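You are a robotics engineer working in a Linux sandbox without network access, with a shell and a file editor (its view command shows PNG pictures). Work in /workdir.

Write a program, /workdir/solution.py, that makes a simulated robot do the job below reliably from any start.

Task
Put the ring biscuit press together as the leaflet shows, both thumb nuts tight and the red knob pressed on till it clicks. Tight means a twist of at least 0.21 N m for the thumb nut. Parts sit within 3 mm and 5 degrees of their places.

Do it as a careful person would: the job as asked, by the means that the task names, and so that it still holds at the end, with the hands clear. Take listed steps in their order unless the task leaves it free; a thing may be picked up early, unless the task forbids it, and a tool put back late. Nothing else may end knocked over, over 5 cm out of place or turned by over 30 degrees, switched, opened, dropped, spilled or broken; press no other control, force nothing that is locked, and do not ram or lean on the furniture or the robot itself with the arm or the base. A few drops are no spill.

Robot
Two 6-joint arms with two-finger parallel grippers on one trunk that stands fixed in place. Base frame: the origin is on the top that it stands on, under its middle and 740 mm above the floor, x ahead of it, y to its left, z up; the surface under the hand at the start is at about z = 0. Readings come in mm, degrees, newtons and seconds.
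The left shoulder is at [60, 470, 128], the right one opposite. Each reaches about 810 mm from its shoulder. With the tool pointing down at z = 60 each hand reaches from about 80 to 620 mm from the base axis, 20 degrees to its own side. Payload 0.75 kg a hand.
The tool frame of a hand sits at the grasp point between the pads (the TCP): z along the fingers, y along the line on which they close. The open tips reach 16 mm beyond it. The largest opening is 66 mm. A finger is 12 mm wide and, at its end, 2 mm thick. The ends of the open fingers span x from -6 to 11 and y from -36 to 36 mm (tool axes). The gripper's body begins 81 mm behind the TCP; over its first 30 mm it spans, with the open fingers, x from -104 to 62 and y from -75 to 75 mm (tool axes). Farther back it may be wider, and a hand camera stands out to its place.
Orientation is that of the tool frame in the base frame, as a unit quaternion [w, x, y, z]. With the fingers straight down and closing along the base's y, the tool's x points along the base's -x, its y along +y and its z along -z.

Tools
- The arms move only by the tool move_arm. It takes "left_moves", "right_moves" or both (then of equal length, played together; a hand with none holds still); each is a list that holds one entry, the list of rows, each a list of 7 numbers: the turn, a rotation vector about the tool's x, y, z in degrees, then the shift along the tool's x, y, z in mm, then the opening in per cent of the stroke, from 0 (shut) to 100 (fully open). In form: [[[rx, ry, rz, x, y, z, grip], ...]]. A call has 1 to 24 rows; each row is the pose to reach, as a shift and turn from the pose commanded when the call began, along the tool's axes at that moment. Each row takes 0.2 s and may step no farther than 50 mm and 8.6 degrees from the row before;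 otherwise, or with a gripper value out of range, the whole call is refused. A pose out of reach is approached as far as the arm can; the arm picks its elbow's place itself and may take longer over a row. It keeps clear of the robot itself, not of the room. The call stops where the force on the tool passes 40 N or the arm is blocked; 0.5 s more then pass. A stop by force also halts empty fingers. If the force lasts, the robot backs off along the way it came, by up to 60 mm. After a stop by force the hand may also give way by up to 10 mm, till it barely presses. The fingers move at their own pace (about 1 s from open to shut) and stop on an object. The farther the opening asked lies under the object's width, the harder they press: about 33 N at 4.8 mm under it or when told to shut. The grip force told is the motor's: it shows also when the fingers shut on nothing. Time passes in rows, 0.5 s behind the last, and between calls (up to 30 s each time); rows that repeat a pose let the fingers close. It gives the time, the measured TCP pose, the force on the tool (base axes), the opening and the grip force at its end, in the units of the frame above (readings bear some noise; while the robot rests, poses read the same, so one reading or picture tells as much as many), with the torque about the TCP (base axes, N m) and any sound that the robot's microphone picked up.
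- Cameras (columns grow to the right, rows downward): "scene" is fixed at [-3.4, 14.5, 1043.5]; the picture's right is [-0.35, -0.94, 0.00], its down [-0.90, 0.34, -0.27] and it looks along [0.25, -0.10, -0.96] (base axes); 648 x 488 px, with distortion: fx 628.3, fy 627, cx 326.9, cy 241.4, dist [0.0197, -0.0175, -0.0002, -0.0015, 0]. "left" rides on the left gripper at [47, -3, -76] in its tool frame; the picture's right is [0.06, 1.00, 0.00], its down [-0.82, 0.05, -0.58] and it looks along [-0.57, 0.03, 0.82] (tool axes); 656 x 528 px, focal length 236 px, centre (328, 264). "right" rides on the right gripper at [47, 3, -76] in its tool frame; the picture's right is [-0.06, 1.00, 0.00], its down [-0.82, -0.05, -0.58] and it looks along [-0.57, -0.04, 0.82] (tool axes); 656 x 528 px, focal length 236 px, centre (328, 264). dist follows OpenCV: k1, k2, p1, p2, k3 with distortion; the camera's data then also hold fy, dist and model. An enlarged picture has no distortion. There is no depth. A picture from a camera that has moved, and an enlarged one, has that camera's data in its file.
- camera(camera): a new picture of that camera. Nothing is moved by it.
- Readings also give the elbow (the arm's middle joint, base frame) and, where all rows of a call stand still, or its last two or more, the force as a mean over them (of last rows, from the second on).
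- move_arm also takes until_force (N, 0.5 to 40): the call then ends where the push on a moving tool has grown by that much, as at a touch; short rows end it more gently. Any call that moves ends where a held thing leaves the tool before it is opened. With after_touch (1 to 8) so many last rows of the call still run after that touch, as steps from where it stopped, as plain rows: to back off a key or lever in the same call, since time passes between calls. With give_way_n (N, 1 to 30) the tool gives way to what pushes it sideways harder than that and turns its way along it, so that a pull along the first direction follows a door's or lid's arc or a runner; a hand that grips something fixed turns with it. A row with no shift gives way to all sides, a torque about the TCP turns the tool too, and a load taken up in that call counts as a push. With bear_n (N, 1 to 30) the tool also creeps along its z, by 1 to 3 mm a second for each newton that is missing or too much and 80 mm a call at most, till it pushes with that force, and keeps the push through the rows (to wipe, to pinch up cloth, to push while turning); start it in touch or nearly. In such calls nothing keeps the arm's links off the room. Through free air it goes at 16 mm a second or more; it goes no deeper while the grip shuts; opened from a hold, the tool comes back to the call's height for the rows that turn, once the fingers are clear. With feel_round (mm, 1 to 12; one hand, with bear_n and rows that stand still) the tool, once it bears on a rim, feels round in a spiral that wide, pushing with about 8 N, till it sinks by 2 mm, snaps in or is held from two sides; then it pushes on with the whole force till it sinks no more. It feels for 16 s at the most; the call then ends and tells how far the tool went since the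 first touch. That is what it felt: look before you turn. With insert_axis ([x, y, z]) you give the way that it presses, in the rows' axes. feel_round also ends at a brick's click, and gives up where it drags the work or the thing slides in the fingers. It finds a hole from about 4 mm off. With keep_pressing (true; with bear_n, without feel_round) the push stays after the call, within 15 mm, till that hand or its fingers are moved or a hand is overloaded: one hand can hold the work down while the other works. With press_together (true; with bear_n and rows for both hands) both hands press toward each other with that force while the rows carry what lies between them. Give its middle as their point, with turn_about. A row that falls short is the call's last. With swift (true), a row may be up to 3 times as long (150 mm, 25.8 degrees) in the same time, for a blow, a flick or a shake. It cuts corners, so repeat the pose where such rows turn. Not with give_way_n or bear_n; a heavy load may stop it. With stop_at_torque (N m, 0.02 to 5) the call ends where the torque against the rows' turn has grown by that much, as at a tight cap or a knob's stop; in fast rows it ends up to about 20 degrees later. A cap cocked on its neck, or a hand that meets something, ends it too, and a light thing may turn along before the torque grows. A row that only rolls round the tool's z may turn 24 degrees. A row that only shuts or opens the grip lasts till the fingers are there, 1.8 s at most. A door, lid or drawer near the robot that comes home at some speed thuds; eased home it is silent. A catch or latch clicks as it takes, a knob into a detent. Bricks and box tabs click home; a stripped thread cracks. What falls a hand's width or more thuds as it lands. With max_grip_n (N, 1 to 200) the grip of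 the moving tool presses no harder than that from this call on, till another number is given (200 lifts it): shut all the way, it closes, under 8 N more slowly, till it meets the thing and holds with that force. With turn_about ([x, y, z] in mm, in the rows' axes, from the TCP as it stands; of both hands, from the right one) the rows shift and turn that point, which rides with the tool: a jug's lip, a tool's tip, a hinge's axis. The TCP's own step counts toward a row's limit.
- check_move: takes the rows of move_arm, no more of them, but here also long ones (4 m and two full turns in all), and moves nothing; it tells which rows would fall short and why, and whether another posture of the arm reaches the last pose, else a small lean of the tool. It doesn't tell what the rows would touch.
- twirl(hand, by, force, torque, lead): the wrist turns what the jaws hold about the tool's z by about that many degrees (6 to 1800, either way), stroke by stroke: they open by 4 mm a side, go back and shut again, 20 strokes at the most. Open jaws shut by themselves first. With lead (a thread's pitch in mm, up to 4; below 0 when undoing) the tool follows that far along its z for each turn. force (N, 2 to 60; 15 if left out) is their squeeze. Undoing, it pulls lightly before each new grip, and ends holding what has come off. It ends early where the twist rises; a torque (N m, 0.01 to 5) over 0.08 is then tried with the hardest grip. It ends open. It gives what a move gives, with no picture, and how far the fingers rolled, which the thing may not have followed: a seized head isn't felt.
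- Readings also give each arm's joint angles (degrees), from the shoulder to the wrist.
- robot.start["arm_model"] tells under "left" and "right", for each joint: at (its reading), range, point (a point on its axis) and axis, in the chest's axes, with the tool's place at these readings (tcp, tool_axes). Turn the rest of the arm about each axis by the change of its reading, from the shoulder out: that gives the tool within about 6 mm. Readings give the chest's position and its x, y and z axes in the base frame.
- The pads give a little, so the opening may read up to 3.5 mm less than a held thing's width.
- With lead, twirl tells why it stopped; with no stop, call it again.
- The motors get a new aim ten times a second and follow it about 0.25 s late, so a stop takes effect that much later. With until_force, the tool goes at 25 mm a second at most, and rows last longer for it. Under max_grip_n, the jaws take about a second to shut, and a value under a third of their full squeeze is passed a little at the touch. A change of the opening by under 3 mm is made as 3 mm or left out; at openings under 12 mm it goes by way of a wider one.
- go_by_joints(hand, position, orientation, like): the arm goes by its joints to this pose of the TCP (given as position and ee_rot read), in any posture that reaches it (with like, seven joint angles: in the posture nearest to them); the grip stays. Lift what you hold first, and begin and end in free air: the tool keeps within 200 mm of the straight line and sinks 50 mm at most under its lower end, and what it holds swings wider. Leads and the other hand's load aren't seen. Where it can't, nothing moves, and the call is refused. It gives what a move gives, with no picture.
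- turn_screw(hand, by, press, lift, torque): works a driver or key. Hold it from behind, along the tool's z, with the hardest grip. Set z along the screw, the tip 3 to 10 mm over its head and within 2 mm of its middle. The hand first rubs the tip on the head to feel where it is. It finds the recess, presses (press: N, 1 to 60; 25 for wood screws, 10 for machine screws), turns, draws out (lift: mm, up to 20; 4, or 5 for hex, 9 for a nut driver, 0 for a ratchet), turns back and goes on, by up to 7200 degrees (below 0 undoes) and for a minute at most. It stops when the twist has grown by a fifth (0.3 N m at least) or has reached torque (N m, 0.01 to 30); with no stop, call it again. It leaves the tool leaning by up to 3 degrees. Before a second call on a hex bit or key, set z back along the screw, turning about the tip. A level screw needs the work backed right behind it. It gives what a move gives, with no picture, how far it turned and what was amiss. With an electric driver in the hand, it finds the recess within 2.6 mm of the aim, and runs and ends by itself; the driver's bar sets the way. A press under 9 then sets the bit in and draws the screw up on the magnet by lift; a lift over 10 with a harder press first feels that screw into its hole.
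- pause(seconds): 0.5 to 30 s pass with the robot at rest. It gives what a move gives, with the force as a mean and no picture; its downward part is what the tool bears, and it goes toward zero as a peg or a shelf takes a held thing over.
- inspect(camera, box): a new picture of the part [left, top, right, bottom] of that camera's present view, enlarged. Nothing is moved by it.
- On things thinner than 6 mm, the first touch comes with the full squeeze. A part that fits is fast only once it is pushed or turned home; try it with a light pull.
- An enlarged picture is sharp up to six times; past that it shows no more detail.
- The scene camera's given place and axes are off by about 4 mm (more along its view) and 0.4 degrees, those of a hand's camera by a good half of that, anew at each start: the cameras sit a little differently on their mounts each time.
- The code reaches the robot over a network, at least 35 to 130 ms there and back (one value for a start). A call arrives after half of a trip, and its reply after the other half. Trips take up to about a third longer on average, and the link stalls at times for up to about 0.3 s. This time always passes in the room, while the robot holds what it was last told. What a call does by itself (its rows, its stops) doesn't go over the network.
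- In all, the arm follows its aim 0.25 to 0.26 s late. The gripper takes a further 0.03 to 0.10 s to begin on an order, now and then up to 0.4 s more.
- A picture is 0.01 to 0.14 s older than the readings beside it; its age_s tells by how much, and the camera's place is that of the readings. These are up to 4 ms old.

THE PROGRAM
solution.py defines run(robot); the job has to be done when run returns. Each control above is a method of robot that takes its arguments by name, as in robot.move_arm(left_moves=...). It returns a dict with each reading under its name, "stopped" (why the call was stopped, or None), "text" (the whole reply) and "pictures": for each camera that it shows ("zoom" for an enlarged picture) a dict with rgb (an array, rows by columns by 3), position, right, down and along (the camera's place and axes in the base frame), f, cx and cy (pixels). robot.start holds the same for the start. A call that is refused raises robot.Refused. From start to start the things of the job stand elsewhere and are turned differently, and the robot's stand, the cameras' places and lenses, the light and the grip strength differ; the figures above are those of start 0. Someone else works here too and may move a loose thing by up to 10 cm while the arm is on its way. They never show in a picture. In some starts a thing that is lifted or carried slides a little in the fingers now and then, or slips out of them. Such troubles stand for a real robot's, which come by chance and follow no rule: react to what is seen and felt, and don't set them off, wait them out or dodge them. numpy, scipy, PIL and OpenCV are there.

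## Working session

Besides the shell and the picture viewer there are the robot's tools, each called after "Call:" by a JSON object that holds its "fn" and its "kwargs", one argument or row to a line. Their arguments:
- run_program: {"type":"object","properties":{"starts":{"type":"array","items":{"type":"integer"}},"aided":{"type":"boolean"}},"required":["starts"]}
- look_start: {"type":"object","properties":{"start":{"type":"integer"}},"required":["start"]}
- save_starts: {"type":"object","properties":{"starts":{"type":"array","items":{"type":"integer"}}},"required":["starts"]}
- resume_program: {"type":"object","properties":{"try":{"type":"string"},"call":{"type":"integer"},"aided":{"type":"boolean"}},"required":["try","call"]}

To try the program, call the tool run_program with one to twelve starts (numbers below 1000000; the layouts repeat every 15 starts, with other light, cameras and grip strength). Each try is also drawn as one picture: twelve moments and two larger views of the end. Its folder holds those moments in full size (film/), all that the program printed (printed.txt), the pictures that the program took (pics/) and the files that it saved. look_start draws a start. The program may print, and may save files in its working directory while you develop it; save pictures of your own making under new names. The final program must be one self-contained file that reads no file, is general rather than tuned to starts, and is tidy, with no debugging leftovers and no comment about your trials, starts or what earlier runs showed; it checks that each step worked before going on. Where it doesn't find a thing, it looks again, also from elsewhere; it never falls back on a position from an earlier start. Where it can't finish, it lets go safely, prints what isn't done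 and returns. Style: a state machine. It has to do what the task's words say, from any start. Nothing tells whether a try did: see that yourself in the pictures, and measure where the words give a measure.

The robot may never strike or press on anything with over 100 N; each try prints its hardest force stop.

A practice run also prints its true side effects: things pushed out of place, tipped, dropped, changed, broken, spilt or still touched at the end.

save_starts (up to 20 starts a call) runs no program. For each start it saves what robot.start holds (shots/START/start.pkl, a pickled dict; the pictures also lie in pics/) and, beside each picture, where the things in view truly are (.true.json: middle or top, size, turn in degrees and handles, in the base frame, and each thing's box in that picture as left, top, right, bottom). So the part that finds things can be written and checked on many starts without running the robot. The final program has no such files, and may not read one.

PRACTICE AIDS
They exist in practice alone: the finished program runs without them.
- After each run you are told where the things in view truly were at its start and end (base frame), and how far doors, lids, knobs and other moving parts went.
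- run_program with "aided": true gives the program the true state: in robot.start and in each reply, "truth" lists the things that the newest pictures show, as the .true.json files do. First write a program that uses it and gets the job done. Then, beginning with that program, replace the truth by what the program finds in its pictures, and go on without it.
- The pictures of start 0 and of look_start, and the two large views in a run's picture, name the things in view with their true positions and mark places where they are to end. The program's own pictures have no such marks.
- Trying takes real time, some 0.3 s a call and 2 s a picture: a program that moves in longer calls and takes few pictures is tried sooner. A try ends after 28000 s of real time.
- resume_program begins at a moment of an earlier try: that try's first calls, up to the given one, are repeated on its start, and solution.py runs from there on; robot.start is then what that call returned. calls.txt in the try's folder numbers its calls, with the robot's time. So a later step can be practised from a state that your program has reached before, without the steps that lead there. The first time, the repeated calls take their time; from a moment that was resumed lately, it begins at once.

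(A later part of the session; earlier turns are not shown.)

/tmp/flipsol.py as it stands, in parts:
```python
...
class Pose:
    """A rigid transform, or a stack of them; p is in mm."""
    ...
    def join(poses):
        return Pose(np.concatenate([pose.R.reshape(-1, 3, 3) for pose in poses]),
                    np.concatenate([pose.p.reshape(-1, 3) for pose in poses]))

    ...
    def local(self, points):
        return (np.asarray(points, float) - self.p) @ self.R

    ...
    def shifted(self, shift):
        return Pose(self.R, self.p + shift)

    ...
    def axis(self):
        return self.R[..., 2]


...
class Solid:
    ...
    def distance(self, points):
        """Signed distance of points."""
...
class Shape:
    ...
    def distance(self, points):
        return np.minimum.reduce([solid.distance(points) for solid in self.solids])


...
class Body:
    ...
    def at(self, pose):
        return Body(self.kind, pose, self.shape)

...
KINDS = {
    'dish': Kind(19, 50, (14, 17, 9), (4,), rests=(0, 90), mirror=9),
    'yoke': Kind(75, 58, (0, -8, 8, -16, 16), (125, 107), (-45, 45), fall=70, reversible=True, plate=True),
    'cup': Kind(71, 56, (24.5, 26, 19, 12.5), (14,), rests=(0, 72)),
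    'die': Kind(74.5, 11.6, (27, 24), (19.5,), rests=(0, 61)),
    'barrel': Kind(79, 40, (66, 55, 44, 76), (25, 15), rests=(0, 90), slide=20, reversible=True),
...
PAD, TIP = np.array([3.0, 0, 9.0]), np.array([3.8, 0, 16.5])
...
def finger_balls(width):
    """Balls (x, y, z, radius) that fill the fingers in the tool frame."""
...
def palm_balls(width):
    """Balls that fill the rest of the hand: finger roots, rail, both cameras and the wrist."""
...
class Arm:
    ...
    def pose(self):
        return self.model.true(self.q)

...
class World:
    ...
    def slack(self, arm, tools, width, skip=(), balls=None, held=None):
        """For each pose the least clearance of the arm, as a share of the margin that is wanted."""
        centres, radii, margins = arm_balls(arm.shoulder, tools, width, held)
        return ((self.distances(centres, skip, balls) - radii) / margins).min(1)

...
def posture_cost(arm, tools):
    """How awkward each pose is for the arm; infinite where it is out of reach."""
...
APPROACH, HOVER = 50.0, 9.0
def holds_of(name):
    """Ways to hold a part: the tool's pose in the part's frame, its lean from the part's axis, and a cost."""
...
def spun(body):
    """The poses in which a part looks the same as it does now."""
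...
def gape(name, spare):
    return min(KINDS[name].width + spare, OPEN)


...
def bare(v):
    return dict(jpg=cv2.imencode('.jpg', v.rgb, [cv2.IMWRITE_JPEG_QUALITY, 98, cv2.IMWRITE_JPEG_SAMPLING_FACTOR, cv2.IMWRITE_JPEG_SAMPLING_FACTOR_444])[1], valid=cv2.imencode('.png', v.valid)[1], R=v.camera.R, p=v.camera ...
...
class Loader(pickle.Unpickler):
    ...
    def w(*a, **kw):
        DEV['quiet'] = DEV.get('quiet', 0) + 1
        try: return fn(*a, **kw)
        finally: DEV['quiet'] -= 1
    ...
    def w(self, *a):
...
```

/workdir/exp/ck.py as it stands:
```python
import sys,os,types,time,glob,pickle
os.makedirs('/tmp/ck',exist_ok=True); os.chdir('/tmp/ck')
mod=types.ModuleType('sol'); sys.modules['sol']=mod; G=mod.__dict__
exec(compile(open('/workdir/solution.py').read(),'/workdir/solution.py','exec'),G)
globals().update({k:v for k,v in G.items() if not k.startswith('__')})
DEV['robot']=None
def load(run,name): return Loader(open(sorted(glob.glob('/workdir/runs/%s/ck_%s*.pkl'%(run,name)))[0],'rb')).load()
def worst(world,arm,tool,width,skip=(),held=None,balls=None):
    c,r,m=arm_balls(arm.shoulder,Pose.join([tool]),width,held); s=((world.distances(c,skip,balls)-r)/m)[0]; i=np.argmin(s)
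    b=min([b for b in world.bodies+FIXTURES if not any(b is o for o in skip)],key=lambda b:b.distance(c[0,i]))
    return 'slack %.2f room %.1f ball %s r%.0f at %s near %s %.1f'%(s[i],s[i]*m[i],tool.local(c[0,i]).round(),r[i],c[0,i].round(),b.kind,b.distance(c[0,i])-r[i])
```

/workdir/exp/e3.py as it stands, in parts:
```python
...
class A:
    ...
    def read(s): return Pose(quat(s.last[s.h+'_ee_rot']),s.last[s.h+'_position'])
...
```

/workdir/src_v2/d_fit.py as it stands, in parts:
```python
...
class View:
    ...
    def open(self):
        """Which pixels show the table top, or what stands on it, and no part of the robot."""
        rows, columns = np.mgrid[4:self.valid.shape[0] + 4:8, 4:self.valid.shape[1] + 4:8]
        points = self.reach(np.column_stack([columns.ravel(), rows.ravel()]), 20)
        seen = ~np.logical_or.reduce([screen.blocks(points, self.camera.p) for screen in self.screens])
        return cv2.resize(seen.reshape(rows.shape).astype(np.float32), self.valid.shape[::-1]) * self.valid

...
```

```bash
cd /workdir && cat src/x_job.py
```

```text
# ---------------------------------------------------------------- the job

STOCK = [('leaflet', 1), ('board', 2), ('knob', 1), ('cup', 1), ('yoke', 1), ('bridge', 1), ('dish', 1), ('plunger', 1),
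         ('sleeve', 2), ('die', 1), ('nut', 2), ('barrel', 1)]
STATIONS = np.array([(x, y * side, 20) for x, y in ((300, 250), (470, 280), (140, 170), (280, 480), (400, 40))
                     for side in (1, -1)])
RECEIVERS = {'cup': 'yoke', 'die': 'cup', 'barrel': 'cup', 'plunger': 'barrel', 'bridge': 'plunger', 'knob': 'plunger'}
SEEN = 0.42  # the least share of the stand's edges that has to agree with a picture
FREE_TURN = NUT_TRAVEL / PITCH * 360 + 60  # how far a nut runs before it can meet the bridge
TIGHT = 0.21 + 0.07  # N m: the twist that is asked for, and the wrist's friction on top of it
PATIENCE = 6  # troubles at one step
FAULTS = (Trouble, ValueError, IndexError, np.linalg.LinAlgError, cv2.error)


class Job:
    """The state machine. Each state is a method that returns the next one."""

    def __init__(self, robot):
        self.rig, self.world = Rig(robot), World()
        self.done, self.troubles, self.shunned, self.stations = [], Counter(), [], []
        self.step, self.picks, self.turned = LEAFLET_ORDER[0], Counter(), Counter()
        self.arm = self.grip = self.target = self.turning = None
        self.fall, self.gates, self.attempts, self.twists, self.rescues = 0.0, [], 0, [], 0

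    def run(self):
        state = self.rise
        while state:
            try:
                state = state()
            except FAULTS as trouble:
                print('Trouble at the %s: %s' % (self.step[0], trouble))
                self.troubles[self.step] += 1
                state = self.recover if self.troubles[self.step] <= PATIENCE + 4 else self.finish

    # ------------------------------------------------------------ moving and looking

    def go(self, arm, pose):
        """Move a hand by a clear way; if there is none, the other hand makes way first."""
        try:
            path = route(self.world, arm, pose)
        except Trouble:
            self.park(self.rig.other(arm))
            path = route(self.world, arm, pose)
        arm.drive(path)

    def park(self, arm):
        side = np.sign(arm.shoulder[1])
        pose = Pose(tool_rotation(-80 * side, 20), (290, 420 * side, 300))
        if max(arm.pose.gap(pose)) > 25:
            arm.drive(route(self.world, arm, pose))

    def park_both(self):
        """Park the higher hand first; a hand that finds no way out is first drawn back and up a little."""
        for arm in sorted(self.rig.arms, key=lambda arm: -arm.pose.p[2]):
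            try:
                self.park(arm)
            except Trouble:
                arm.line(arm.pose.shifted(30 * Z - 30 * arm.pose.axis))
        for arm in self.rig.arms:
            self.park(arm)

    def is_clear(self, arm, busy):
        return self.world.slack(arm, Pose.join([arm.pose]), OPEN, balls=busy)[0] > 2

    def make_room(self, poses):
        """Park the idle hand if it is where the working hand is to go."""
        idle = self.rig.other(self.arm)
        if not self.is_clear(idle, space_of(self.arm, Pose.join(poses))):
            self.park(idle)

    def watch(self, point, poses):
        """Bring the idle hand to where it sees a point from the side, clear of poses that the working hand takes."""
        idle, tool = self.rig.other(self.arm), self.arm.pose
        busy, ahead = space_of(self.arm, Pose.join([tool, *poses])), unit(flat(tool.axis - 0.3 * tool.R[:, 0]))

        def cost_of(sights):
            return 4 * (unit(flat(sights)) @ ahead) ** 2 + ((angle(sights, -Z) - 65) / 20) ** 2

        camera = self.rig.camera(idle)
        across, down, depth = camera.local(point)
        in_view = 0 < depth < 400 and -0.9 < down / depth < -0.2 and abs(across / depth) < 0.6
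        if not (in_view and cost_of(point - camera.p) < 1.5 and self.is_clear(idle, busy)):
            with suppress(Trouble):
                idle.drive(route(self.world, idle, plan_look(self.world, idle, point, 270, cost_of, busy)))

    def anchor(self, arm, view, others=()):
        """Learn from the press in a picture where the hand's camera truly was; tells whether it could."""
        press = self.world.press
        doubt = arm.model.expected(arm.q, press[0].middle)
        for leeway in (0, within((12, 12, 1), (0.3, 0.3, 4))):
            fit = locate([view], press, [*others, *self.world.loose], doubt + leeway)
            if fit.score > SEEN and fit.count > 60:
                arm.model.learn(arm.q, fit)
                view.camera, view.screens = self.rig.camera(arm), self.rig.screens(arm)
                return True
        return False

    def press_views(self, points, others=()):
        """Pictures round some points from the hands that see the press, and from one whose load hides it."""
        marks = np.vstack([self.world.stand.pose([(-POST_X, 0, 190), (POST_X, 0, 190), (0, 0, 30)]), points])
        arms = sorted(self.rig.arms, key=lambda arm: arm is not self.arm)
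        views = [self.rig.snap(arm, None if arm is self.arm else marks, 20) for arm in arms]
        anchored = [self.anchor(arm, view, others) for arm, view in zip(arms, views)]
        if not any(anchored):
            raise Trouble('the stand is not seen')
        return [view for arm, view, sure in zip(arms, views, anchored) if sure or arm.held]

    # ------------------------------------------------------------ states: finding the things

    def rise(self):
        for arm in self.rig.arms:
            way = Z + unit(flat(arm.shoulder - arm.pose.p))
            arm.line(arm.pose.shifted(way * max(300 - arm.pose.p[2], 0)), pace=25)
        return self.survey

    def survey(self):
        """Look over the table from the scene's camera and from both hands, parked at its sides."""
        rig, world = self.rig, self.world
        if self.troubles[self.step] > PATIENCE:
            return self.finish
        self.arm, self.rescues = None, 0
        self.park_both()
        scene = rig.overview()
        hands = [rig.snap(arm, box((60, 560), np.sign(arm.shoulder[1]) * np.array([-60, 440]), (0, 60)), grain=0.85)
                 for arm in rig.arms]
        if not self.find_stand([scene]) and not world.stand and not self.find_stand(hands):
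            self.stations = self.stations or list(STATIONS)
            for arm in rig.arms:
                x, y, _ = self.stations.pop(0)
                self.go(arm, Pose(tool_rotation(0, 10), (x, np.sign(y) * np.clip(abs(y), 200, 420), 340)))
            if not self.find_stand([rig.overview()]):
                raise Trouble('the stand is not found')
            return self.survey
        for arm, view in zip(rig.arms, hands):
            if not self.anchor(arm, view):
                self.look_at(arm, world.stand.middle)
        self.take_stock([scene, *hands])
        self.stations = [ghost.middle for ghost in world.ghosts[-1:]] + list(STATIONS)
        return self.audit if self.picks else self.search

    def audit(self):
        """See whether trouble has unseated the last part, or has left the next one on the press."""
        world, name = self.world, self.step[0]
        if self.done and not self.turned[self.done[-1]]:
            last = self.done[-1]
            part = world.placed.pop(last)
            if not self.judge(last, part.pose):
                world.placed[last] = part
            if last not in world.placed:
                self.done.pop()
        if self.turned[self.step] < 360 and (world.placed.pop(self.step, None) or self.missing(name)):
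            self.judge(self.step, seat_goal(world, self.step).poses[0])
        return self.search

    def find_stand(self, views):
        """Find the stand, and let what is on it follow if it has been moved."""
        world, found = self.world, None
        if world.stand:
            fit = locate(views, world.press, world.loose, within((15, 15, 2), (0.3, 0.3, 5)))
            found = Find(views[0], world.stand, World(), fit) if fit.score > SEEN else None
        if not found:
            found = find(views, 'stand', World())
            if not found or found.quality < 0.3:
                return False
        pose = found.grounded(world).pose
        world.stand = world.stand or Body('stand', pose)
        if world.stand.pose.R[:, 0] @ pose.R[:, 0] < 0:
            pose = pose @ Pose(about(Z, 180))
        if max(world.stand.pose.gap(pose)) > 3:
            motion = pose @ world.stand.pose.inv()
            for body in world.press:
                body.pose = motion @ body.pose
        return True

    def look_at(self, arm, point):
        """Look down on a place from well above it."""
        pose = plan_look(self.world, arm, point, 360, lambda sights: ((angle(sights, -Z) - 25) / 20) ** 2,
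                         space_of(self.rig.other(arm)))
        self.go(arm, pose)
        view = self.rig.snap(arm, point[None], 220, grain=0.85)
        self.anchor(arm, view)
        return view

    def missing(self, kind):
        return dict(STOCK)[kind] - sum(body.kind == kind for body in self.world.bodies)

    def take_stock(self, views):
        """Forget the things that the pictures do not bear out, and search them for those that are missing."""
        world = self.world
        for kind, _ in STOCK:
            store = world.loose if kind in KINDS else world.others
            for body in [body for body in store if body.kind == kind]:
                store.remove(body)
                found = weigh(views, body, world, within((5, 5, 3), 3 if kind in KINDS else (0.4, 0.4, 2)))
                if found.gain > -0.5:
                    store.append(found.grounded(world) if found.quality > 0.55 else body)
        for kind, _ in STOCK:
            for _ in range(self.missing(kind)):
                found = find(views, kind, world)
                if not found or found.gain < 0.6:
                    break
                (world.loose if kind in KINDS else world.others).append(found.grounded(world))

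    def search(self):
        """As long as a thing is missing, look from one more place."""
        if not any(self.missing(kind) for kind, _ in STOCK) or not self.stations:
            return self.choose
        point = self.stations.pop(0)
        arm = min(self.rig.arms, key=lambda arm: norm(arm.shoulder - point))
        with suppress(Trouble):
            self.park(self.rig.other(arm))
            view = self.look_at(arm, point)
            self.take_stock([view, self.rig.overview()])
        return self.search

    # ------------------------------------------------------------ states: taking a part

    def choose(self):
        """Take up the leaflet's next step: plan to bring its part, or first to put down what hinders that."""
        world, arms = self.world, self.rig.arms
        if len(self.done) == len(LEAFLET_ORDER):
            return self.finish
        self.step = LEAFLET_ORDER[len(self.done)]
        name, goal = self.step[0], seat_goal(world, self.step)
        if self.step in world.placed:
            return {'nut': self.reach_nut, 'knob': self.press_knob}.get(name, self.tick_off)
        parts = [body for body in world.loose if body.kind == name]
        parts.sort(key=lambda body: norm(body.middle - goal.poses.p[0]))
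        self.picks[self.step] += 1
        if not parts or self.picks[self.step] > 14:
            raise Trouble('it is not found, or not to be had')
        plans = [partial(plan_aside, part=body) for body in world.loose if body.kind != name and world.on_stand(body)]
        plans += [partial(plan, part=part, goal=goal) for plan in (plan_grip, plan_aside) for part in parts]
        plans += [partial(plan_clearing, part=parts[0])]
        self.grip = next(filter(None, (plan(world, arms, shunned=self.shunned) for plan in plans)), None)
        if not self.grip:
            print('No way to take the %s is seen: it is looked for again from close by.' % name)
            world.loose.remove(parts[0])
            world.ghosts.append(parts[0])
            self.stations.insert(0, parts[0].middle)
            return self.search
        self.arm = self.grip.arm
        return self.reach

    def tick_off(self):
        self.done.append(self.step)
        self.shunned = []
        return self.choose

    def reach(self):
        """Bring the open hand before the part."""
        arm, grip = self.arm, self.grip
        before = grip.pick.shifted(-APPROACH * grip.pick.axis)
        self.make_room([before, grip.pick])
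        arm.opening = gape(grip.part.kind, 16)
        self.shunned.append(grip.pick)
        self.go(arm, before)
        self.shunned.pop()
        return self.inspect_part

    def inspect_part(self):
        """See the part from close by, since it may lie otherwise than it seemed, or have been moved."""
        arm, grip, world, part = self.arm, self.grip, self.world, self.grip.part
        whole, close = self.rig.snap(arm), self.rig.snap(arm, corners(part), 15)
        world.loose.remove(part)
        found = weigh([close], part, world, within((8, 8, 4), 5))
        if found.quality < 0.75:
            other = find([whole], part.kind, world, part.middle, 140)
            if other and not alike(other.body, found.body):
                other = weigh([self.rig.snap(arm, corners(other.body), 15)], other.body, world, within((3, 3, 4), 5))
                found = max(found, other, key=lambda each: each.gain - 1e3 * (each.quality < 0.35))
        if found.quality < 0.35:
            world.ghosts.append(part)
            self.shunned.append(grip.pick)
            raise Trouble('the %s is not where it seemed to be' % part.kind)
        old, part.pose = part.at(part.pose), twin(found.body, part)
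        world.loose.append(part)
        tilt = angle(old.pose.axis, part.pose.axis)
        if KINDS[part.kind].plate:
            motion = part.pose @ old.pose.inv()
        else:
            motion = Pose().turned(swing(old.pose.axis, part.pose.axis), old.middle).shifted(part.middle - old.middle)
        grip.pick = motion @ grip.pick
        rise = sunk(part, world) * Z
        if tilt > 12 or old.pose.gap(motion @ old.pose)[1] > 12 or norm(part.middle - old.middle) > 22 \
                or not np.isfinite(pick_crowding(world, arm, part, grip.pick.shifted(rise + Z))):
            part.pose = part.pose.shifted(rise)
            return self.choose
        return self.grasp

    def grasp(self):
        arm, grip, world, part = self.arm, self.grip, self.world, self.grip.part
        self.shunned.append(grip.pick)
        arm.settle(grip.pick.shifted(-25 * grip.pick.axis), tries=1)
        arm.line(grip.pick.shifted(-3 * grip.pick.axis), pace=9)
        arm.line(grip.pick)
        arm.grip(0)
        if not arm.spans(part.kind):
            arm.grip(gape(part.kind, 16))
            arm.line(grip.pick.shifted(-APPROACH * grip.pick.axis))
            raise Trouble('the fingers did not close on the %s' % part.kind)
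        planned = arm.pose.inv() @ grip.pick
< truncated lines 303-347 >
...   def tool_for(self, height, offset=0 * Z):
        """The tool's pose that holds the part at a height over its target."""
        return self.target.shifted(Z * height + offset) @ self.arm.held.pose.inv()

    def height(self):
        return self.arm.load.pose.p[2] - self.target.p[2]

    def dangles(self):
        """Whether a long part has slid so far that it hangs by its very end."""
        held = self.arm.held
        return KINDS[held.kind].slide > 0 and held.pose.local(PAD)[2] > held.shape.high[2] - 2

    def carry(self):
        """Bring the part over its place. If it is held lower than planned, it may be let go a little early."""
        arm, goal, kind = self.arm, self.grip.goal, KINDS[self.arm.held.kind]
        for early in (0, 3):
            hold = arm.held.pose.inv().shifted(early * Z)
            put = plan_put(self.world, arm, arm.load, goal, hold)
            if put:
                break
        if not put or (goal.seat and self.dangles()):
            return self.set_aside
        self.target = put[0]
        self.fall = put_crowding(self.world, arm, arm.load, goal, self.target, hold)[1]
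        tops = self.tool_for(goal.heights[-1] + 3).shifted(np.outer([1, 0.5, 0], goal.seat * kind.slide * Z))
        highest = next((top for top in tops if np.isfinite(posture_cost(arm, top))), tops[-1])
        lowest = self.tool_for(self.fall)
        way = [lowest, highest, lowest.shifted(-45 * lowest.axis)]
        self.make_room(way)
        self.go(arm, highest)
        if not goal.seat:
            return self.put_down
        self.watch(self.target.p + Z * goal.heights[-1], way)
        self.gates = kind.gates
        return self.align

    def set_aside(self):
        """Find a place on the table for the part as it is held; failing that, take it back to where it was."""
        arm, grip = self.arm, self.grip
        for goal in table_goals(self.world, arm.load):
            if plan_put(self.world, arm, arm.load, goal, arm.held.pose.inv()):
                grip.goal = goal
                return self.carry
        self.target = resting(arm.held.moved(grip.pick), self.world)
        self.go(arm, self.tool_for(APPROACH))
        return self.put_down

    def put_down(self):
        arm = self.arm
        with suppress(Trouble):
            self.see_load()
        arm.line(self.tool_for(7))
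        arm.line(self.tool_for(-2.5), pace=4, free=False)
        self.world.loose.append(arm.load.at(Pose(arm.load.pose.R, flat(arm.load.pose.p) + Z * self.target.p[2])))
        self.let_go(-45 * arm.pose.axis)
        return self.survey if self.rescues else self.choose

    def let_go(self, away):
        arm, name = self.arm, self.arm.held.kind
        arm.held = None
        arm.grip(gape(name, 8))
        arm.line(arm.pose.shifted(away), pace=15)

    def receiver(self):
        return self.world.placed.get((RECEIVERS.get(self.step[0]), 0))

    def align(self):
        """See from both hands how the part sits in the fingers and where its way in lies."""
        arm, world, receiver = self.arm, self.world, self.receiver()
        views = self.press_views(np.vstack([corners(arm.load), self.target.p + Z * self.gates[0]]), [arm.load])
        self.see_load(views)
        if receiver:
            others = [body for body in world.bodies if body is not receiver] + [arm.load]
            found = refine(views, [receiver], others, within((0.7, 0.7, 0.3), 0.4), receiver.middle)
            receiver.pose = found.motion @ receiver.pose
        begun = len(self.gates) < len(KINDS[self.step[0]].gates)
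        if angle(arm.load.pose.axis, Z) > 12 or (self.dangles() and not begun):
            if self.attempts > 3 or begun:
                raise Trouble('it has turned in the fingers')
            self.attempts += 1
            return self.carry
        if not KINDS[self.step[0]].plate:
            self.target = Pose(swing(arm.load.pose.axis, Z) @ arm.load.pose.R, self.target.p)
        return self.insert

    def lower(self, height):
        """Lower the part by short stages, so that it is never pushed hard; tells whether it got to a height."""
        stage = self.height()
        while stage > height:
            stage = max(self.height() - 12, height)
            if self.arm.line(self.tool_for(stage), pace=6, free=False) or self.height() > stage + 7.5:
                return False
        return True

    def pass_gate(self, gate, offset):
        """Line the part up just over a hole or a post and lower it with a light push; stir it if it catches."""
        arm, plate = self.arm, KINDS[self.step[0]].plate
        points = [(-POST_X, 0, 0), (POST_X, 0, 0)] if plate else [(0, 0, 0)]
        for above in (6, 4.5, 3.5, 3, 2.5):
            arm.line(self.tool_for(gate + above, offset))
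            if norm(flat(arm.load.pose(points) - self.target(points) - offset)).max() < 1.1 - above / 8:
                break
        below = max(gate - 7, -3)
        pushing = self.tool_for(below, offset)
        stopped = arm.line(pushing, pace=4, free=False)
        for width in (1.3, 2.6)[:1 + self.attempts]:
            if stopped or self.height() < max(below, 0) + 3:
                break
            phases = np.arange(22) * 45.0
            sizes = width * np.sin(np.linspace(0.3, np.pi, 22)) ** 0.5
            turns = about(Z, plate * np.degrees(sizes / POST_X) * 0.6 * level(phases * 0.6)[:, 1])
            stirring = pushing.turned(turns, self.target.p).shifted(level(phases) * sizes[:, None])
            stopped = arm.follow(stirring, free=False)
        if not arm.holding:
            raise Trouble('it has left the fingers')
        return self.height() < max(below, 0) + 3

    def insert(self):
        """Lower the part through its gates and onto its seat, and let go there."""
        arm, receiver, kind = self.arm, self.receiver(), KINDS[self.step[0]]
        self.rig.sounds = ''
        for gate in self.gates:
            first = gate == kind.gates[0]
            offset = flat(receiver.pose(Z * receiver.shape.high[2]) - self.target.p) if receiver and first else 0 * Z
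            if not (first or self.lower(gate + 12)) or not self.pass_gate(gate, offset):
                return self.back_out
        if self.height() > self.fall + 1 and not self.lower(self.fall - 2):
            return self.back_out
        self.let_go(Z * (POST_TOP + 25 - arm.pose.p[2]) if kind.plate else -45 * arm.pose.axis)
        return self.verify

    def back_out(self):
        """The part has caught: raise it over the gate that it has to pass."""
        self.attempts, gates = self.attempts + 1, KINDS[self.step[0]].gates
        if self.attempts > 4:
            raise Trouble('it does not go in')
        self.gates = [gate for gate in gates if gate < self.height() + 6] or gates
        self.arm.line(self.tool_for(max(self.gates[0] + 6, self.height() + 3)))
        return self.align

    def verify(self):
        if not self.judge(self.step, self.target):
            raise Trouble('it is not seen in its place')
        return self.choose

    def judge(self, step, seat):
        """Look for a step's part on and over its seat, and tell whether it is seen.
        On its seat it counts as placed; otherwise it counts as loose, to be taken again."""
        world, part = self.world, Body(step[0], seat)
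        rises = [Pose(p=Z * rise) for rise in np.arange(-3, KINDS[part.kind].gates[0] + 10, 9)]
        views = self.press_views(np.vstack([corners(part), corners(part) + rises[-1].p]), [part])
        fit = locate(views, [part], world.bodies, within(1.5, 1.5))
        if fit.score < 0.58:
            other = relocate(views, part, world.bodies, within(5, 10), rises, fit)
            in_colour = max(Find(view, part, world, other).quality for view in views)
            if (other.worth if part.kind == 'plunger' else in_colour) > 0.54:
                fit = other
        if fit.score < 0.47:
            return False
        errors = np.abs(change_of(fit.motion, part.middle)) - 1.5 * np.sqrt(np.diag(fit.doubt))
        part.pose = fit.motion @ part.pose
        if np.any(errors[:5] > (2.6, 2.6, 3 if part.pose.p[2] > seat.p[2] else 8, 3.2, 3.2)):
            world.loose.append(part)
        else:
            world.placed[step] = part
        return True

    # ------------------------------------------------------------ states: the nuts and the knob

    def reach_nut(self):
        """Bring a hand round the nut, at the beginning of its swing."""
        nut = self.world.placed[self.step]
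        point = seat_goal(self.world, self.step).poses.p[0] + 12.5 * Z
        self.turning = turning = plan_turning(self.world, self.rig.arms, nut, point)
        self.arm = arm = turning.arm
        above, swings = turning.tools(0) @ turning.DRAWN_BACK, turning.tools(np.linspace(0, turning.arc, 6))
        self.make_room([above, swings])
        arm.opening, self.twists = turning.GAPE, []
        self.go(arm, above)
        self.watch(point, [swings])
        self.anchor(arm, self.rig.snap(arm))
        arm.line(turning.tools(0, self.nut_drop()))
        return self.spin

    def nut_drop(self, turn=0):
        return np.minimum((self.turned[self.step] + turn) / 360 * PITCH, NUT_TRAVEL)

    def twist(self):
        """The twist that the nut takes from the hand, the wrist's friction included."""
        return self.arm.torque @ self.arm.pose.axis / self.arm.pose.axis[2]

    def swing_hand(self, turns, drops, opening):
        """Open or shut the fingers, then swing the hand quickly about the nut."""
        arm = self.arm
        commands = arm.commands(arm.model.joints(self.turning.tools(turns, drops)))[0]
        stopped = arm.send(Pose.join([arm.sent, commands]), opening, swift=True)
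        if stopped or (opening == 0 and not arm.spans('nut')):
            raise Trouble('the hand lost its hold on it: %s' % stopped)

    def swing_back(self, turn):
        """Let go of the nut and swing back in an arch, so that the fingertips cannot catch the bridge."""
        turns = np.linspace(turn, 0, int(turn / 24) + 2)
        self.swing_hand(np.array([turn, *turns, 0]), self.nut_drop() - np.append(np.full(len(turns) + 1, 9), 0),
                        self.turning.GAPE)

    def spin(self):
        """Run the nut down its thread by one quick stroke."""
        self.arm.settle(self.turning.tools(0, self.nut_drop()), within=2.5, tries=2)
        arc = min(self.turning.arc, FREE_TURN - self.turned[self.step])
        if arc < 30:
            return self.tighten
        turns = np.linspace(0, arc, int(arc / 24) + 2)[1:]
        self.swing_hand(turns, self.nut_drop(turns), 0)
        self.turned[self.step] = FREE_TURN if self.twist() > 0.22 else self.turned[self.step] + arc
        self.swing_back(arc)
        return self.spin

    def tighten(self):
        """Turn the nut on in small steps, till its twist has twice been read as tight."""
        arm, turn = self.arm, 0.0
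        arm.grip(0)
        while sum(twist > TIGHT for twist in self.twists) < 2 and sum(twist > 0.16 for twist in self.twists) < 10:
            stride = 8 if max(self.twists[-3:], default=0) > 0.13 else 22
            if turn + stride > self.turning.arc:
                self.turned[self.step] += turn
                self.swing_back(turn)
                if self.turned[self.step] > FREE_TURN + 1500:
                    raise Trouble('it does not come tight')
                return self.spin
            turn += stride
            stopped = arm.follow(self.turning.tools(turn - stride * np.array([2, 1, 0]) / 3, NUT_TRAVEL), free=False)
            if stopped or not arm.spans('nut'):
                raise Trouble('the hand lost its hold on it: %s' % stopped)
            self.twists.append(self.twist())
        arm.grip(self.turning.GAPE)
        arm.line(self.turning.tools(turn) @ Turning.DRAWN_BACK)
        return self.check_nut

    def check_nut(self):
        """The nut has to be down on the bridge, and to have taken enough twist."""
        nut, seat = self.world.placed.pop(self.step), seat_goal(self.world, self.step).poses[0]
        nut.pose = seat.shifted(-NUT_TRAVEL * Z)
        fit = locate(self.press_views(corners(nut), [nut]), [nut], self.world.bodies, within((0.7, 0.7, 3), 1))
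        self.world.placed[self.step] = nut
        gap = change_of(fit.motion, nut.middle)[2]
        if max(self.twists) < TIGHT - 0.03 or (fit.score > 0.5 and gap > 3):
            self.turned[self.step] = FREE_TURN - max(gap - 1.5, 0) / PITCH * 360
            raise Trouble('it is not tight')
        print('A nut is tight: the twist was read as %.2f N m.' % max(self.twists))
        return self.tick_off

    def press_knob(self):
        """Push on the knob with the shut fingertips, ever harder, till it is heard to snap on."""
        knob = self.world.placed[self.step]
        if 'snap' not in self.rig.sounds:
            arm, touch = plan_push(self.world, self.rig.arms, knob, knob.pose(Z * knob.shape.high[2]))
            self.arm = arm
            self.make_room([touch])
            arm.opening = 0
            self.go(arm, touch.shifted(25 * Z))
            self.anchor(arm, self.rig.snap(arm))
            arm.settle(touch.shifted(7 * Z), within=2, tries=2)
            for depth in np.arange(2, 45, 4.0):
                stopped = arm.follow(touch.shifted(np.outer([2 - depth, -depth], Z)), free=False, hold=2)
                if stopped or 'snap' in self.rig.sounds or arm.force[2] > 33:
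                    break
            arm.line(touch.shifted(35 * Z), free=False)
        if 'snap' not in self.rig.sounds:
            raise Trouble('it did not click')
        return self.tick_off

    # ------------------------------------------------------------ states: trouble and the end

    def recover(self):
        """Put down what is still held, and look afresh."""
        arm = self.arm
        if arm and arm.holding:
            self.rescues += 1
            if self.rescues > 3:
                return self.abandon
            if self.rescues == 2 or self.world.on_stand(arm.load):
                self.lift()
            return self.set_aside
        if arm and (arm.held or arm.opening == 0):
            arm.grip(gape(arm.held.kind, 8) if arm.held else Turning.GAPE)
            arm.held = None
        for arm in self.rig.arms:
            arm.opening = OPEN if arm.pose.p[2] > 260 else arm.opening
        return self.survey

    def abandon(self):
        """The part cannot be brought anywhere: lower it gently right where it is, and let go when it rests."""
        self.target = resting(self.arm.load, self.world)
        self.lower(0)
        self.let_go(-45 * self.arm.pose.axis)
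        return self.survey

    def finish(self):
        """Take the hands clear and tell what is left undone."""
        with suppress(*FAULTS):
            self.park_both()
        undone = [name for name, _ in LEAFLET_ORDER[len(self.done):]]
        print('Not done: %s.' % ', '.join(undone) if undone else 'The press is put together.')
```

```bash
cd /workdir && export OMP_NUM_THREADS=1 OPENBLAS_NUM_THREADS=1 && cat > exp/t_die2.py <<'E'
exec(open('/workdir/exp/ck.py').read())
j=Loader(open('/workdir/runs/034_start141/ck_207_choose.pkl','rb')).load(); w=j.world; arms=j.rig.arms
part=[b for b in w.loose if b.kind=='die'][0]; print(part.middle,part.pose.axis,w.stand.pose.local(part.middle), w.stand.pose.local(part.pose(30*Z)), part.pose(30*Z), part.pose.p)
import sys
for holds in ((27,24),(21,),(18,),(15,)):
  KINDS['die'].holds=holds
  kind,poses=KINDS['die'],spun(part); bare,palm,fingers=part.at(Pose()),palm_balls(kind.width),finger_balls(kind.width+3)
  res=[]
  for hold,lean,cost in holds_of('die'):
    if np.min(bare.distance(hold(palm[:,:3]))-palm[:,3])<5 or np.min(bare.distance(hold(fingers[:,:3]))-fingers[:,3])<0: continue
    p=poses@hold; p=p[p.axis[:,2]<-0.2]
    if not len(p): continue
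    for arm in arms:
        passed=Pose.join([p.shifted(s) for s in (0*Z,-APPROACH*p.axis,APPROACH*Z)]); c=posture_cost(arm,passed).reshape(3,-1).mean(0)
        ok=np.flatnonzero(np.isfinite(c))
        if len(ok):
            s=w.slack(arm,p[ok],gape('die',16),[part]); i=np.argmax(s)
            res.append((s[i],arm.side,lean,hold(PAD).round(),worst(w,arm,p[ok][i],gape('die',16),[part])))
  print(holds)
  for r in sorted(res,key=lambda r:-r[0])[:6]: print('  ',r[1:])
E
python exp/t_die2.py
```

```text
[229.89 -33.58  12.34] [ 0.72  0.48 -0.5 ] [-103.03   82.13   12.34] [-95.9   71.25   4.87] [240.76 -26.43   4.87] [219.02 -40.72  19.82]
(27, 24)
   ('left', np.float64(-112.5), array([ 3.,  0., 26.]), 'slack -0.25 room -2.0 ball [ 52.   0. -85.] r13 at [290.   6.  96.] near yoke -2.0')
   ('right', np.float64(-112.5), array([ 3.,  0., 26.]), 'slack -0.25 room -2.0 ball [ 52.   0. -85.] r13 at [290.   6.  96.] near yoke -2.0')
   ('left', np.float64(112.5), array([-3.,  0., 23.]), 'slack -0.49 room -0.5 ball [-1. 15. 15.] r1 at [229. -16.   1.] near stand 27.1')
   ('right', np.float64(112.5), array([-3.,  0., 23.]), 'slack -0.49 room -0.5 ball [-1. 15. 15.] r1 at [229. -16.   1.] near stand 27.1')
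   ('left', np.float64(105.0), array([-3.,  0., 23.]), 'slack -0.87 room -0.9 ball [-1. 15. 15.] r1 at [229. -17.   1.] near stand 27.4')
   ('right', np.float64(105.0), array([-3.,  0., 23.]), 'slack -0.87 room -0.9 ball [-1. 15. 15.] r1 at [229. -17.   1.] near stand 27.4')
(21,)
   ('right', np.float64(105.0), array([-3.,  0., 20.]), 'slack 0.63 room 0.6 ball [ -1. -15.  15.] r1 at [243. -42.   2.] near stand 22.0')
   ('left', np.float64(105.0), array([-3.,  0., 20.]), 'slack 0.06 room 0.4 ball [ -91.   10. -117.] r15 at [308.  76. 103.] near cup 0.4')
   ('right', np.float64(97.5), array([-3.,  0., 21.]), 'slack -0.58 room -4.7 ball [   0.   -0. -200.] r45 at [331. -32. 198.] near stand -4.7')
   ('left', np.float64(-90.0), array([ 3.,  0., 21.]), 'slack -0.95 room -7.6 ball [ 33.   0. -90.] r8 at [282.  33.  80.] near yoke -7.6')
   ('right', np.float64(-90.0), array([ 3.,  0., 21.]), 'slack -1.08 room -8.7 ball [   0.    0. -160.] r38 at [326. -24. 155.] near stand -8.7')
   ('right', np.float64(90.0), array([-3.,  0., 21.]), 'slack -1.15 room -9.2 ball [   0.    0. -160.] r38 at [330. -21. 152.] near stand -9.2')
(18,)
   ('right', np.float64(97.5), array([-3.,  0., 18.]), 'slack -0.52 room -4.2 ball [   0.   -0. -200.] r45 at [329. -34. 200.] near stand -4.2')
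   ('left', np.float64(-90.0), array([ 3.,  0., 18.]), 'slack -0.69 room -5.5 ball [ 52.   0. -85.] r13 at [293.  38.  68.] near yoke -5.5')
   ('right', np.float64(97.5), array([ 0.,  0., 18.]), 'slack -0.88 room -0.9 ball [ -1. -15.  15.] r1 at [239. -44.   1.] near board 24.6')
   ('right', np.float64(-90.0), array([ 3.,  0., 18.]), 'slack -1.02 room -8.1 ball [  -0.   -0. -160.] r38 at [324. -25. 156.] near stand -8.1')
   ('left', np.float64(-82.5), array([ 3.,  0., 18.]), 'slack -1.08 room -8.6 ball [ 10.  16. -93.] r14 at [284.  15.  91.] near yoke -8.6')
   ('right', np.float64(-82.5), array([ 3.,  0., 18.]), 'slack -1.08 room -8.7 ball [ 10. -16. -93.] r14 at [296.  -3.  91.] near yoke -8.7')
(15,)
   ('left', np.float64(-82.5), array([ 3.,  0., 15.]), 'slack -0.80 room -0.8 ball [  8. -15.  15.] r1 at [222. -25.   1.] near stand 34.3')
   ('right', np.float64(-82.5), array([ 3.,  0., 15.]), 'slack -0.80 room -0.8 ball [ 8. 15. 15.] r1 at [235. -44.   1.] near board 24.4')
   ('right', np.float64(90.0), array([-3.,  0., 15.]), 'slack -0.97 room -7.8 ball [ -29.   56. -102.] r5 at [311.   9. 106.] near stand -7.8')
   ('right', np.float64(82.5), array([-3.,  0., 15.]), 'slack -1.06 room -8.5 ball [-10.  32. -93.] r14 at [306. -11.  90.] near yoke -8.5')
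   ('left', np.float64(82.5), array([-3.,  0., 15.]), 'slack -1.36 room -10.9 ball [  -8.    0. -125.] r30 at [324. -13. 111.] near stand -10.9')
   ('left', np.float64(82.5), array([ 0.,  0., 15.]), 'slack -1.63 room -13.1 ball [-10.  16. -93.] r14 at [296.  -2.  86.] near yoke -13.1')
```

```bash
cd /workdir && sed -n 298,350p src/x_job.py; ls runs/034_start141 | head -30; grep -n "die" runs/034_start141/log.txt | head -60
```

```text
        if not arm.spans(part.kind):
            arm.grip(gape(part.kind, 16))
            arm.line(grip.pick.shifted(-APPROACH * grip.pick.axis))
            raise Trouble('the fingers did not close on the %s' % part.kind)
        planned = arm.pose.inv() @ grip.pick
        arm.held = part.at((planned @ grip.in_hand).shifted(-Y * planned(PAD)[1]))
        world.loose.remove(part)
        if part.kind == 'sleeve' and abs(part.pose.axis[2]) > 0.99 and 48 < part.middle[2] < 56:
            world.others.append(Body('peg', Pose(p=flat(part.middle) + 6 * Z)))
        return self.lift

    def lift(self):
        """Lift the part straight up, off the posts if it is on them."""
        arm, load = self.arm, self.arm.load
        kind, height = KINDS[load.kind], APPROACH
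        if self.world.on_stand(load) and load.pose.p[2] > kind.seat - 5:
            height = max(height, kind.seat + kind.gates[0] + HOVER - load.pose.p[2])
        if arm.line(arm.pose.shifted(Z * height)) or not arm.holding:
            raise Trouble('the %s did not come up' % load.kind)
        return self.check_hold

    def check_hold(self):
        """See how the part sits in the fingers before it is carried."""
        self.see_load()
        self.attempts = 0
        return self.carry

    def see_load(self, views=None):
        """Fit the held part in pictures. It may have slid down between the pads, or swung about them."""
        arm, others = self.arm, self.world.bodies
        views = views or [self.rig.snap(arm, np.vstack([corners(arm.load), corners(arm.load) - 20 * Z]), 15)]
        tool, across, load = arm.pose, arm.pose.R[:, 1], arm.load
        pads = tool([(3, side * arm.width / 2, z) for side in (1, -1) for z in (-8, 3, 14)])
        slides = [Pose(p=slide * (across * across[2] - Z)) for slide in range(7, 50, 7)]
        slides = [slide for slide in slides if load.moved(slide).distance(pads).min() < 7]
        fit = locate(views, [load], others, within(2.5, 5), tool(PAD))
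        fit = relocate(views, load, others, within((4, 2, 4), (3, 7, 3), tool.R), slides, fit)
        swings = [Pose().turned(about(across, turn), tool(PAD)) for turn in range(-135, 136, 15)]
        to_end = load.pose.local(tool(PAD))[2] + 4 - load.shape.high[2]
        for slide in (0, to_end) if KINDS[load.kind].slide else (0,):
            if fit.score < 0.55:
                guesses = [swung @ Pose(p=slide * load.pose.axis) for swung in swings]
                fit = relocate(views, load, others, within((7, 2, 7), (4, 9, 4), tool.R), guesses, fit)
        if fit.score < 0.36:
            raise Trouble('the %s is not seen in the hand' % load.kind)
        arm.held = load.moved(tool.inv() @ fit.motion)

    # ------------------------------------------------------------ states: putting it in place

    def tool_for(self, height, offset=0 * Z):
        """The tool's pose that holds the part at a height over its target."""
        return self.target.shifted(Z * height + offset) @ self.arm.held.pose.inv()

calls.txt
ck_002_survey.pkl
ck_018_choose.pkl
ck_028_carry.pkl
ck_030_align.pkl
ck_040_choose.pkl
ck_051_carry.pkl
ck_054_align.pkl
ck_074_choose.pkl
ck_084_carry.pkl
ck_090_choose.pkl
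ck_095_choose.pkl
ck_104_carry.pkl
ck_111_choose.pkl
ck_111_survey.pkl
ck_129_choose.pkl
ck_138_carry.pkl
ck_145_choose.pkl
ck_154_carry.pkl
ck_156_align.pkl
ck_164_align.pkl
ck_175_choose.pkl
ck_185_carry.pkl
ck_188_recover.pkl
ck_189_survey.pkl
ck_207_choose.pkl
ck_215_choose.pkl
ck_223_choose.pkl
ck_227_recover.pkl
ck_227_survey.pkl
21:[18 15s 264]   find die die [ 239. -315.   15.] tilt 2 q 0.64 g 3.9 scene
25:[18 15s 306]   world: stand [312.  70. 100.] tilt 0; knob [ 341. -179.   25.] tilt 3 (e4 t0); cup [ 252. -189.   20.] tilt 2 (e5 t0); yoke [203. 232.  13.] tilt 5 (e4 t5); bridge [272. 442.  13.] tilt 5 (e5 t5); dish [ 252. -110.   17.] tilt 1 (e5 t0); plunger [ 415. -193.   72.] tilt 0 (e6 t0); sleeve [388. 395.  51.] tilt 178 (e6 t0); sleeve [387. 334.  51.] tilt 178 (e5 t0); die [ 239. -315.   16.] tilt 2 (e6 t0); nut [250. 334.  16.] tilt 1 (e5 t0); nut [379. 229.  16.] tilt 2 (e5 t0); barrel [ 403. -101.   52.] tilt 1 (e5 t0); leaflet [596.  44. 132.] tilt 0; board [ 314. -180.    4.] tilt 0; board [312. 320.   4.] tilt 0
238:[127 273s 900]   weigh die [ 239. -316.   15.] tilt 2 q 0.63 g 4.9
242:[127 273s 905]   world: stand [312.  70. 100.] tilt 0; dish [312.  69.  28.] tilt 0 (e5 t0); yoke [312.  69.  80.] tilt 0 (e5 t0); knob [ 341. -179.   25.] tilt 2 (e4 t0); cup [ 135. -158.   12.] tilt 179 (e6 t180); bridge [272. 442.  13.] tilt 5 (e5 t5); plunger [ 416. -192.   72.] tilt 0 (e6 t0); sleeve [388. 395.  51.] tilt 177 (e6 t0); sleeve [387. 334.  51.] tilt 179 (e5 t0); die [ 239. -315.   16.] tilt 2 (e6 t0); nut [250. 334.  16.] tilt 1 (e5 t0); nut [379. 229.  16.] tilt 2 (e5 t0); barrel [ 404. -101.   52.] tilt 1 (e6 t0); leaflet [587.  48. 132.] tilt 0; board [ 312. -179.    4.] tilt 0; board [312. 319.   4.] tilt 0
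350:[175 394s 1199]   plan die [ 239. -315.   16.] tilt 2 right seat cost 0.9 pad [ 0.  0. 27.] lean 38 pick q [   8.   -6.  150.   52.   52. -130.] put q [ 75.  38.  64. -36.  63.  73.] at [311.86  69.58  74.5 ]
351:[175 394s 1199] STATE reach ('die', 0)
353:[177 404s 1210] STATE inspect_part ('die', 0)
354:[179 404s 1214]   fit f048_inspect_part_die ['right'] score 0.64 n 482 shift [-0.21 -1.28  0.1 ] turn [-1.7  -1.19  0.  ] sd [0.06 0.19 0.19 0.21 0.19 5.  ]
356:[179 404s 1215]   weigh die [ 239. -317.   16.] tilt 1 q 0.46 g 2.1
357:[179 404s 1216]   find die die [ 239. -317.   16.] tilt 1 q 0.52 g 1.8 right
358:[179 404s 1216] STATE grasp ('die', 0)
362:[183 411s 1222] STATE lift ('die', 0)
364:[184 413s 1225] STATE check_hold ('die', 0)
365:[185 413s 1228]   fit f049_check_hold_die ['right'] score 0.68 n 383 shift [-0.06  0.73 -0.34] turn [ 0.13 -0.35  0.  ] sd [0.13 0.16 0.14 0.25 0.25 5.  ]
367:[185 413s 1229]   fit f049_check_hold_die ['right'] score 0.68 n 383 shift [-0.12  0.8   6.61] turn [ 0.15 -0.34  0.  ] sd [0.08 0.17 0.14 0.24 0.24 3.  ]
370:[185 413s 1229] STATE carry ('die', 0)
372:[186 420s 1241] INJECTED DROP die [279.  -4. 191.] tilt 14
375:[188 422s 1244] STATE recover ('die', 0)
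376:[189 424s 1245] STATE survey ('die', 0)
393:[205 432s 1285]   find die die [230. -34.  12.] tilt 120 q 0.51 g 2.4 scene
394:[205 432s 1286]   world: stand [312.  70. 100.] tilt 0; dish [312.  69.  28.] tilt 0 (e5 t0); yoke [312.  69.  80.] tilt 0 (e5 t0); cup [312.  69.  82.] tilt 0 (e4 t0); knob [ 341. -179.   25.] tilt 2 (e4 t0); bridge [272. 442.  13.] tilt 5 (e5 t5); plunger [ 415. -193.   72.] tilt 1 (e5 t0); sleeve [388. 395.  51.] tilt 177 (e6 t0); sleeve [387. 334.  51.] tilt 179 (e5 t0); nut [250. 334.  16.] tilt 1 (e5 t0); nut [379. 229.  16.] tilt 2 (e5 t0); barrel [ 403. -101.   52.] tilt 0 (e5 t0); die [230. -34.  12.] tilt 120 (e6 t120); leaflet [587.  48. 132.] tilt 0; board [ 312. -179.    4.] tilt 0; board [312. 319.   4.] tilt 0
395:[205 432s 1286] STATE audit ('die', 0)
400:[207 432s 1297] STATE search ('die', 0)
401:[207 432s 1297] STATE choose ('die', 0)
402:[207 432s 1406] STATE search ('die', 0)
416:[215 478s 1446]   find die die [230. -33.  13.] tilt 121 q 0.49 g 0.6 scene
417:[215 478s 1446]   world: stand [312.  70. 100.] tilt 0; dish [312.  69.  28.] tilt 0 (e5 t0); yoke [312.  69.  80.] tilt 0 (e5 t0); cup [312.  69.  83.] tilt 0 (e4 t0); knob [ 342. -181.   25.] tilt 3 (e5 t0); bridge [272. 442.  13.] tilt 5 (e5 t5); plunger [ 415. -193.   72.] tilt 1 (e5 t0); sleeve [387. 394.  51.] tilt 179 (e5 t0); sleeve [387. 334.  51.] tilt 179 (e5 t0); nut [250. 334.  16.] tilt 1 (e5 t0); nut [379. 229.  16.] tilt 2 (e5 t0); barrel [ 404. -101.   52.] tilt 0 (e6 t0); die [230. -33.  13.] tilt 121 (e6 t120); leaflet [587.  48. 132.] tilt 0; board [ 312. -179.    4.] tilt 0; board [312. 319.   4.] tilt 0
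418:[215 478s 1447] STATE search ('die', 0)
419:[215 478s 1447] STATE choose ('die', 0)
420:[215 478s 1511] STATE search ('die', 0)
434:[223 509s 1551]   find die die [213. -44.  25.] tilt 53 q 0.44 g 0.9 scene
435:[223 509s 1551]   world: stand [312.  70. 100.] tilt 0; dish [312.  69.  28.] tilt 0 (e5 t0); yoke [312.  69.  80.] tilt 0 (e5 t0); cup [312.  69.  83.] tilt 0 (e4 t0); knob [ 342. -181.   25.] tilt 3 (e5 t0); bridge [272. 442.  13.] tilt 5 (e5 t5); plunger [ 415. -193.   72.] tilt 1 (e5 t0); sleeve [387. 394.  51.] tilt 179 (e5 t0); sleeve [387. 334.  51.] tilt 179 (e5 t0); nut [250. 334.  16.] tilt 1 (e5 t0); nut [379. 229.  16.] tilt 2 (e5 t0); barrel [ 403. -102.   52.] tilt 0 (e5 t0); die [213. -44.  25.] tilt 53 (e20 t120); leaflet [587.  48. 132.] tilt 0; board [ 312. -179.    4.] tilt 0; board [312. 319.   4.] tilt 0
436:[223 509s 1552] STATE search ('die', 0)
437:[223 509s 1552] STATE choose ('die', 0)
438:[223 509s 1554]   plan die [213. -44.  25.] tilt 53 right seat cost 0.7 pad [ 0.  0. 27.] lean 38 pick q [  76.   18.  105.  -15.   47. -126.] put q [ 75.  38.  64. -36.  63.  73.] at [311.86  69.58  74.5 ]
439:[223 509s 1554] STATE reach ('die', 0)
441:[224 522s 1562] STATE inspect_part ('die', 0)
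442:[226 522s 1566]   fit f060_inspect_part_die ['right'] score 0.38 n 520 shift [-2.25 -2.07 -0.8 ] turn [ 4.44 -5.39  1.28] sd [0.06 0.06 0.33 3.63 2.39 2.5 ]
444:[226 522s 1566]   weigh die [211. -46.  24.] tilt 60 q 0.22 g -1.0
445:[226 522s 1568]   find die die [229. -35.  25.] tilt 43 q 0.33 g 0.1 right
446:[227 522s 1571]   fit f061_inspect_part_die ['right'] score 0.34 n 518 shift [ 1.95  1.73 -1.58] turn [-3.92  4.77  0.91] sd [0.06 0.08 0.43 3.23 2.04 3.25]
448:[227 522s 1571]   weigh die [231. -34.  23.] tilt 50 q 0.25 g -0.7
449:[227 522s 1571] TROUBLE inspect_part the die is not where it seemed to be
450:[227 522s 1571] STATE recover ('die', 0)
451:[227 522s 1571] STATE survey ('die', 0)
467:[243 530s 1614]   find die die [230. -34.  12.] tilt 120 q 0.51 g 0.4 scene
469:[243 530s 1615] STATE audit ('die', 0)
476:[247 530s 1630]   fit f067_audit_die ['left', 'right'] score 0.30 n 58 shift [-0.19 -0.18 -0.34] turn [ 0.   -0.09 -0.  ] sd [0.47 0.65 0.38 1.12 1.16 1.5 ]
478:[247 530s 1632]   fit f067_audit_die ['left', 'right'] score 0.48 n 42 shift [ 9.5   2.25 -3.08] turn [-2.12 12.14  0.09] sd [0.58 0.56 0.3  2.49 1.66 9.74]
480:[247 530s 1633]   fit f067_audit_die ['left', 'right'] score 0.35 n 252 shift [ 6.87  6.08 11.12] turn [-10.79  -0.34  -0.  ] sd [0.19 0.45 0.25 0.95 2.05 9.81]
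482:[247 530s 1634]   fit f067_audit_die ['left', 'right'] score 0.43 n 217 shift [ 0.19 -0.97 -0.7 ] turn [ 0.04 -0.59  0.  ] sd [ 0.21  0.5   0.16  0.86  0.57 10.  ]
484:[247 530s 1636]   fit f067_audit_die ['left', 'right'] score 0.43 n 217 shift [ 0.2  -0.97 -9.68] turn [ 0.03 -0.58  0.  ] sd [ 0.21  0.5   0.16  0.87  0.58 10.  ]
486:[247 530s 1636] STATE search ('die', 0)
500:[255 549s 1667]   find die die [223. -34.  24.] tilt 32 q 0.56 g 0.4 scene
502:[255 549s 1668] STATE search ('die', 0)
517:[264 563s 1697]   find die die [ 319. -550.   25.] tilt 45 q 0.44 g 0.7 scene
518:[264 563s 1697]   world: stand [312.  70. 100.] tilt 0; dish [312.  69.  28.] tilt 0 (e5 t0); yoke [312.  69.  80.] tilt 0 (e5 t0); cup [312.  69.  83.] tilt 0 (e4 t0); knob [ 341. -179.   24.] tilt 2 (e4 t0); bridge [272. 442.  13.] tilt 5 (e5 t5); plunger [ 415. -193.   72.] tilt 1 (e5 t0); sleeve [387. 394.  51.] tilt 179 (e5 t0); sleeve [387. 335.  51.] tilt 179 (e5 t0); nut [250. 333.  16.] tilt 1 (e5 t0); nut [380. 229.  16.] tilt 2 (e5 t0); barrel [ 403. -101.   52.] tilt 0 (e5 t0); die [ 319. -550.   25.] tilt 45 (e250 t0); leaflet [587.  48. 132.] tilt 0; board [ 312. -179.    4.] tilt 0; board [312. 319.   4.] tilt 0
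519:[264 563s 1698] STATE search ('die', 0)
520:[264 563s 1698] STATE choose ('die', 0)
521:[264 563s 1742]   plan die [ 319. -550.   25.] tilt 45 right ASIDE tilt 61 cost 2.2 pad [ 0.  0. 24.] lean 83 pick q [  9.  14. 126. -39.  74. -64.] put q [18. 39. 71.  1. 91.  3.] at [ 492.67 -321.6    17.49]
```

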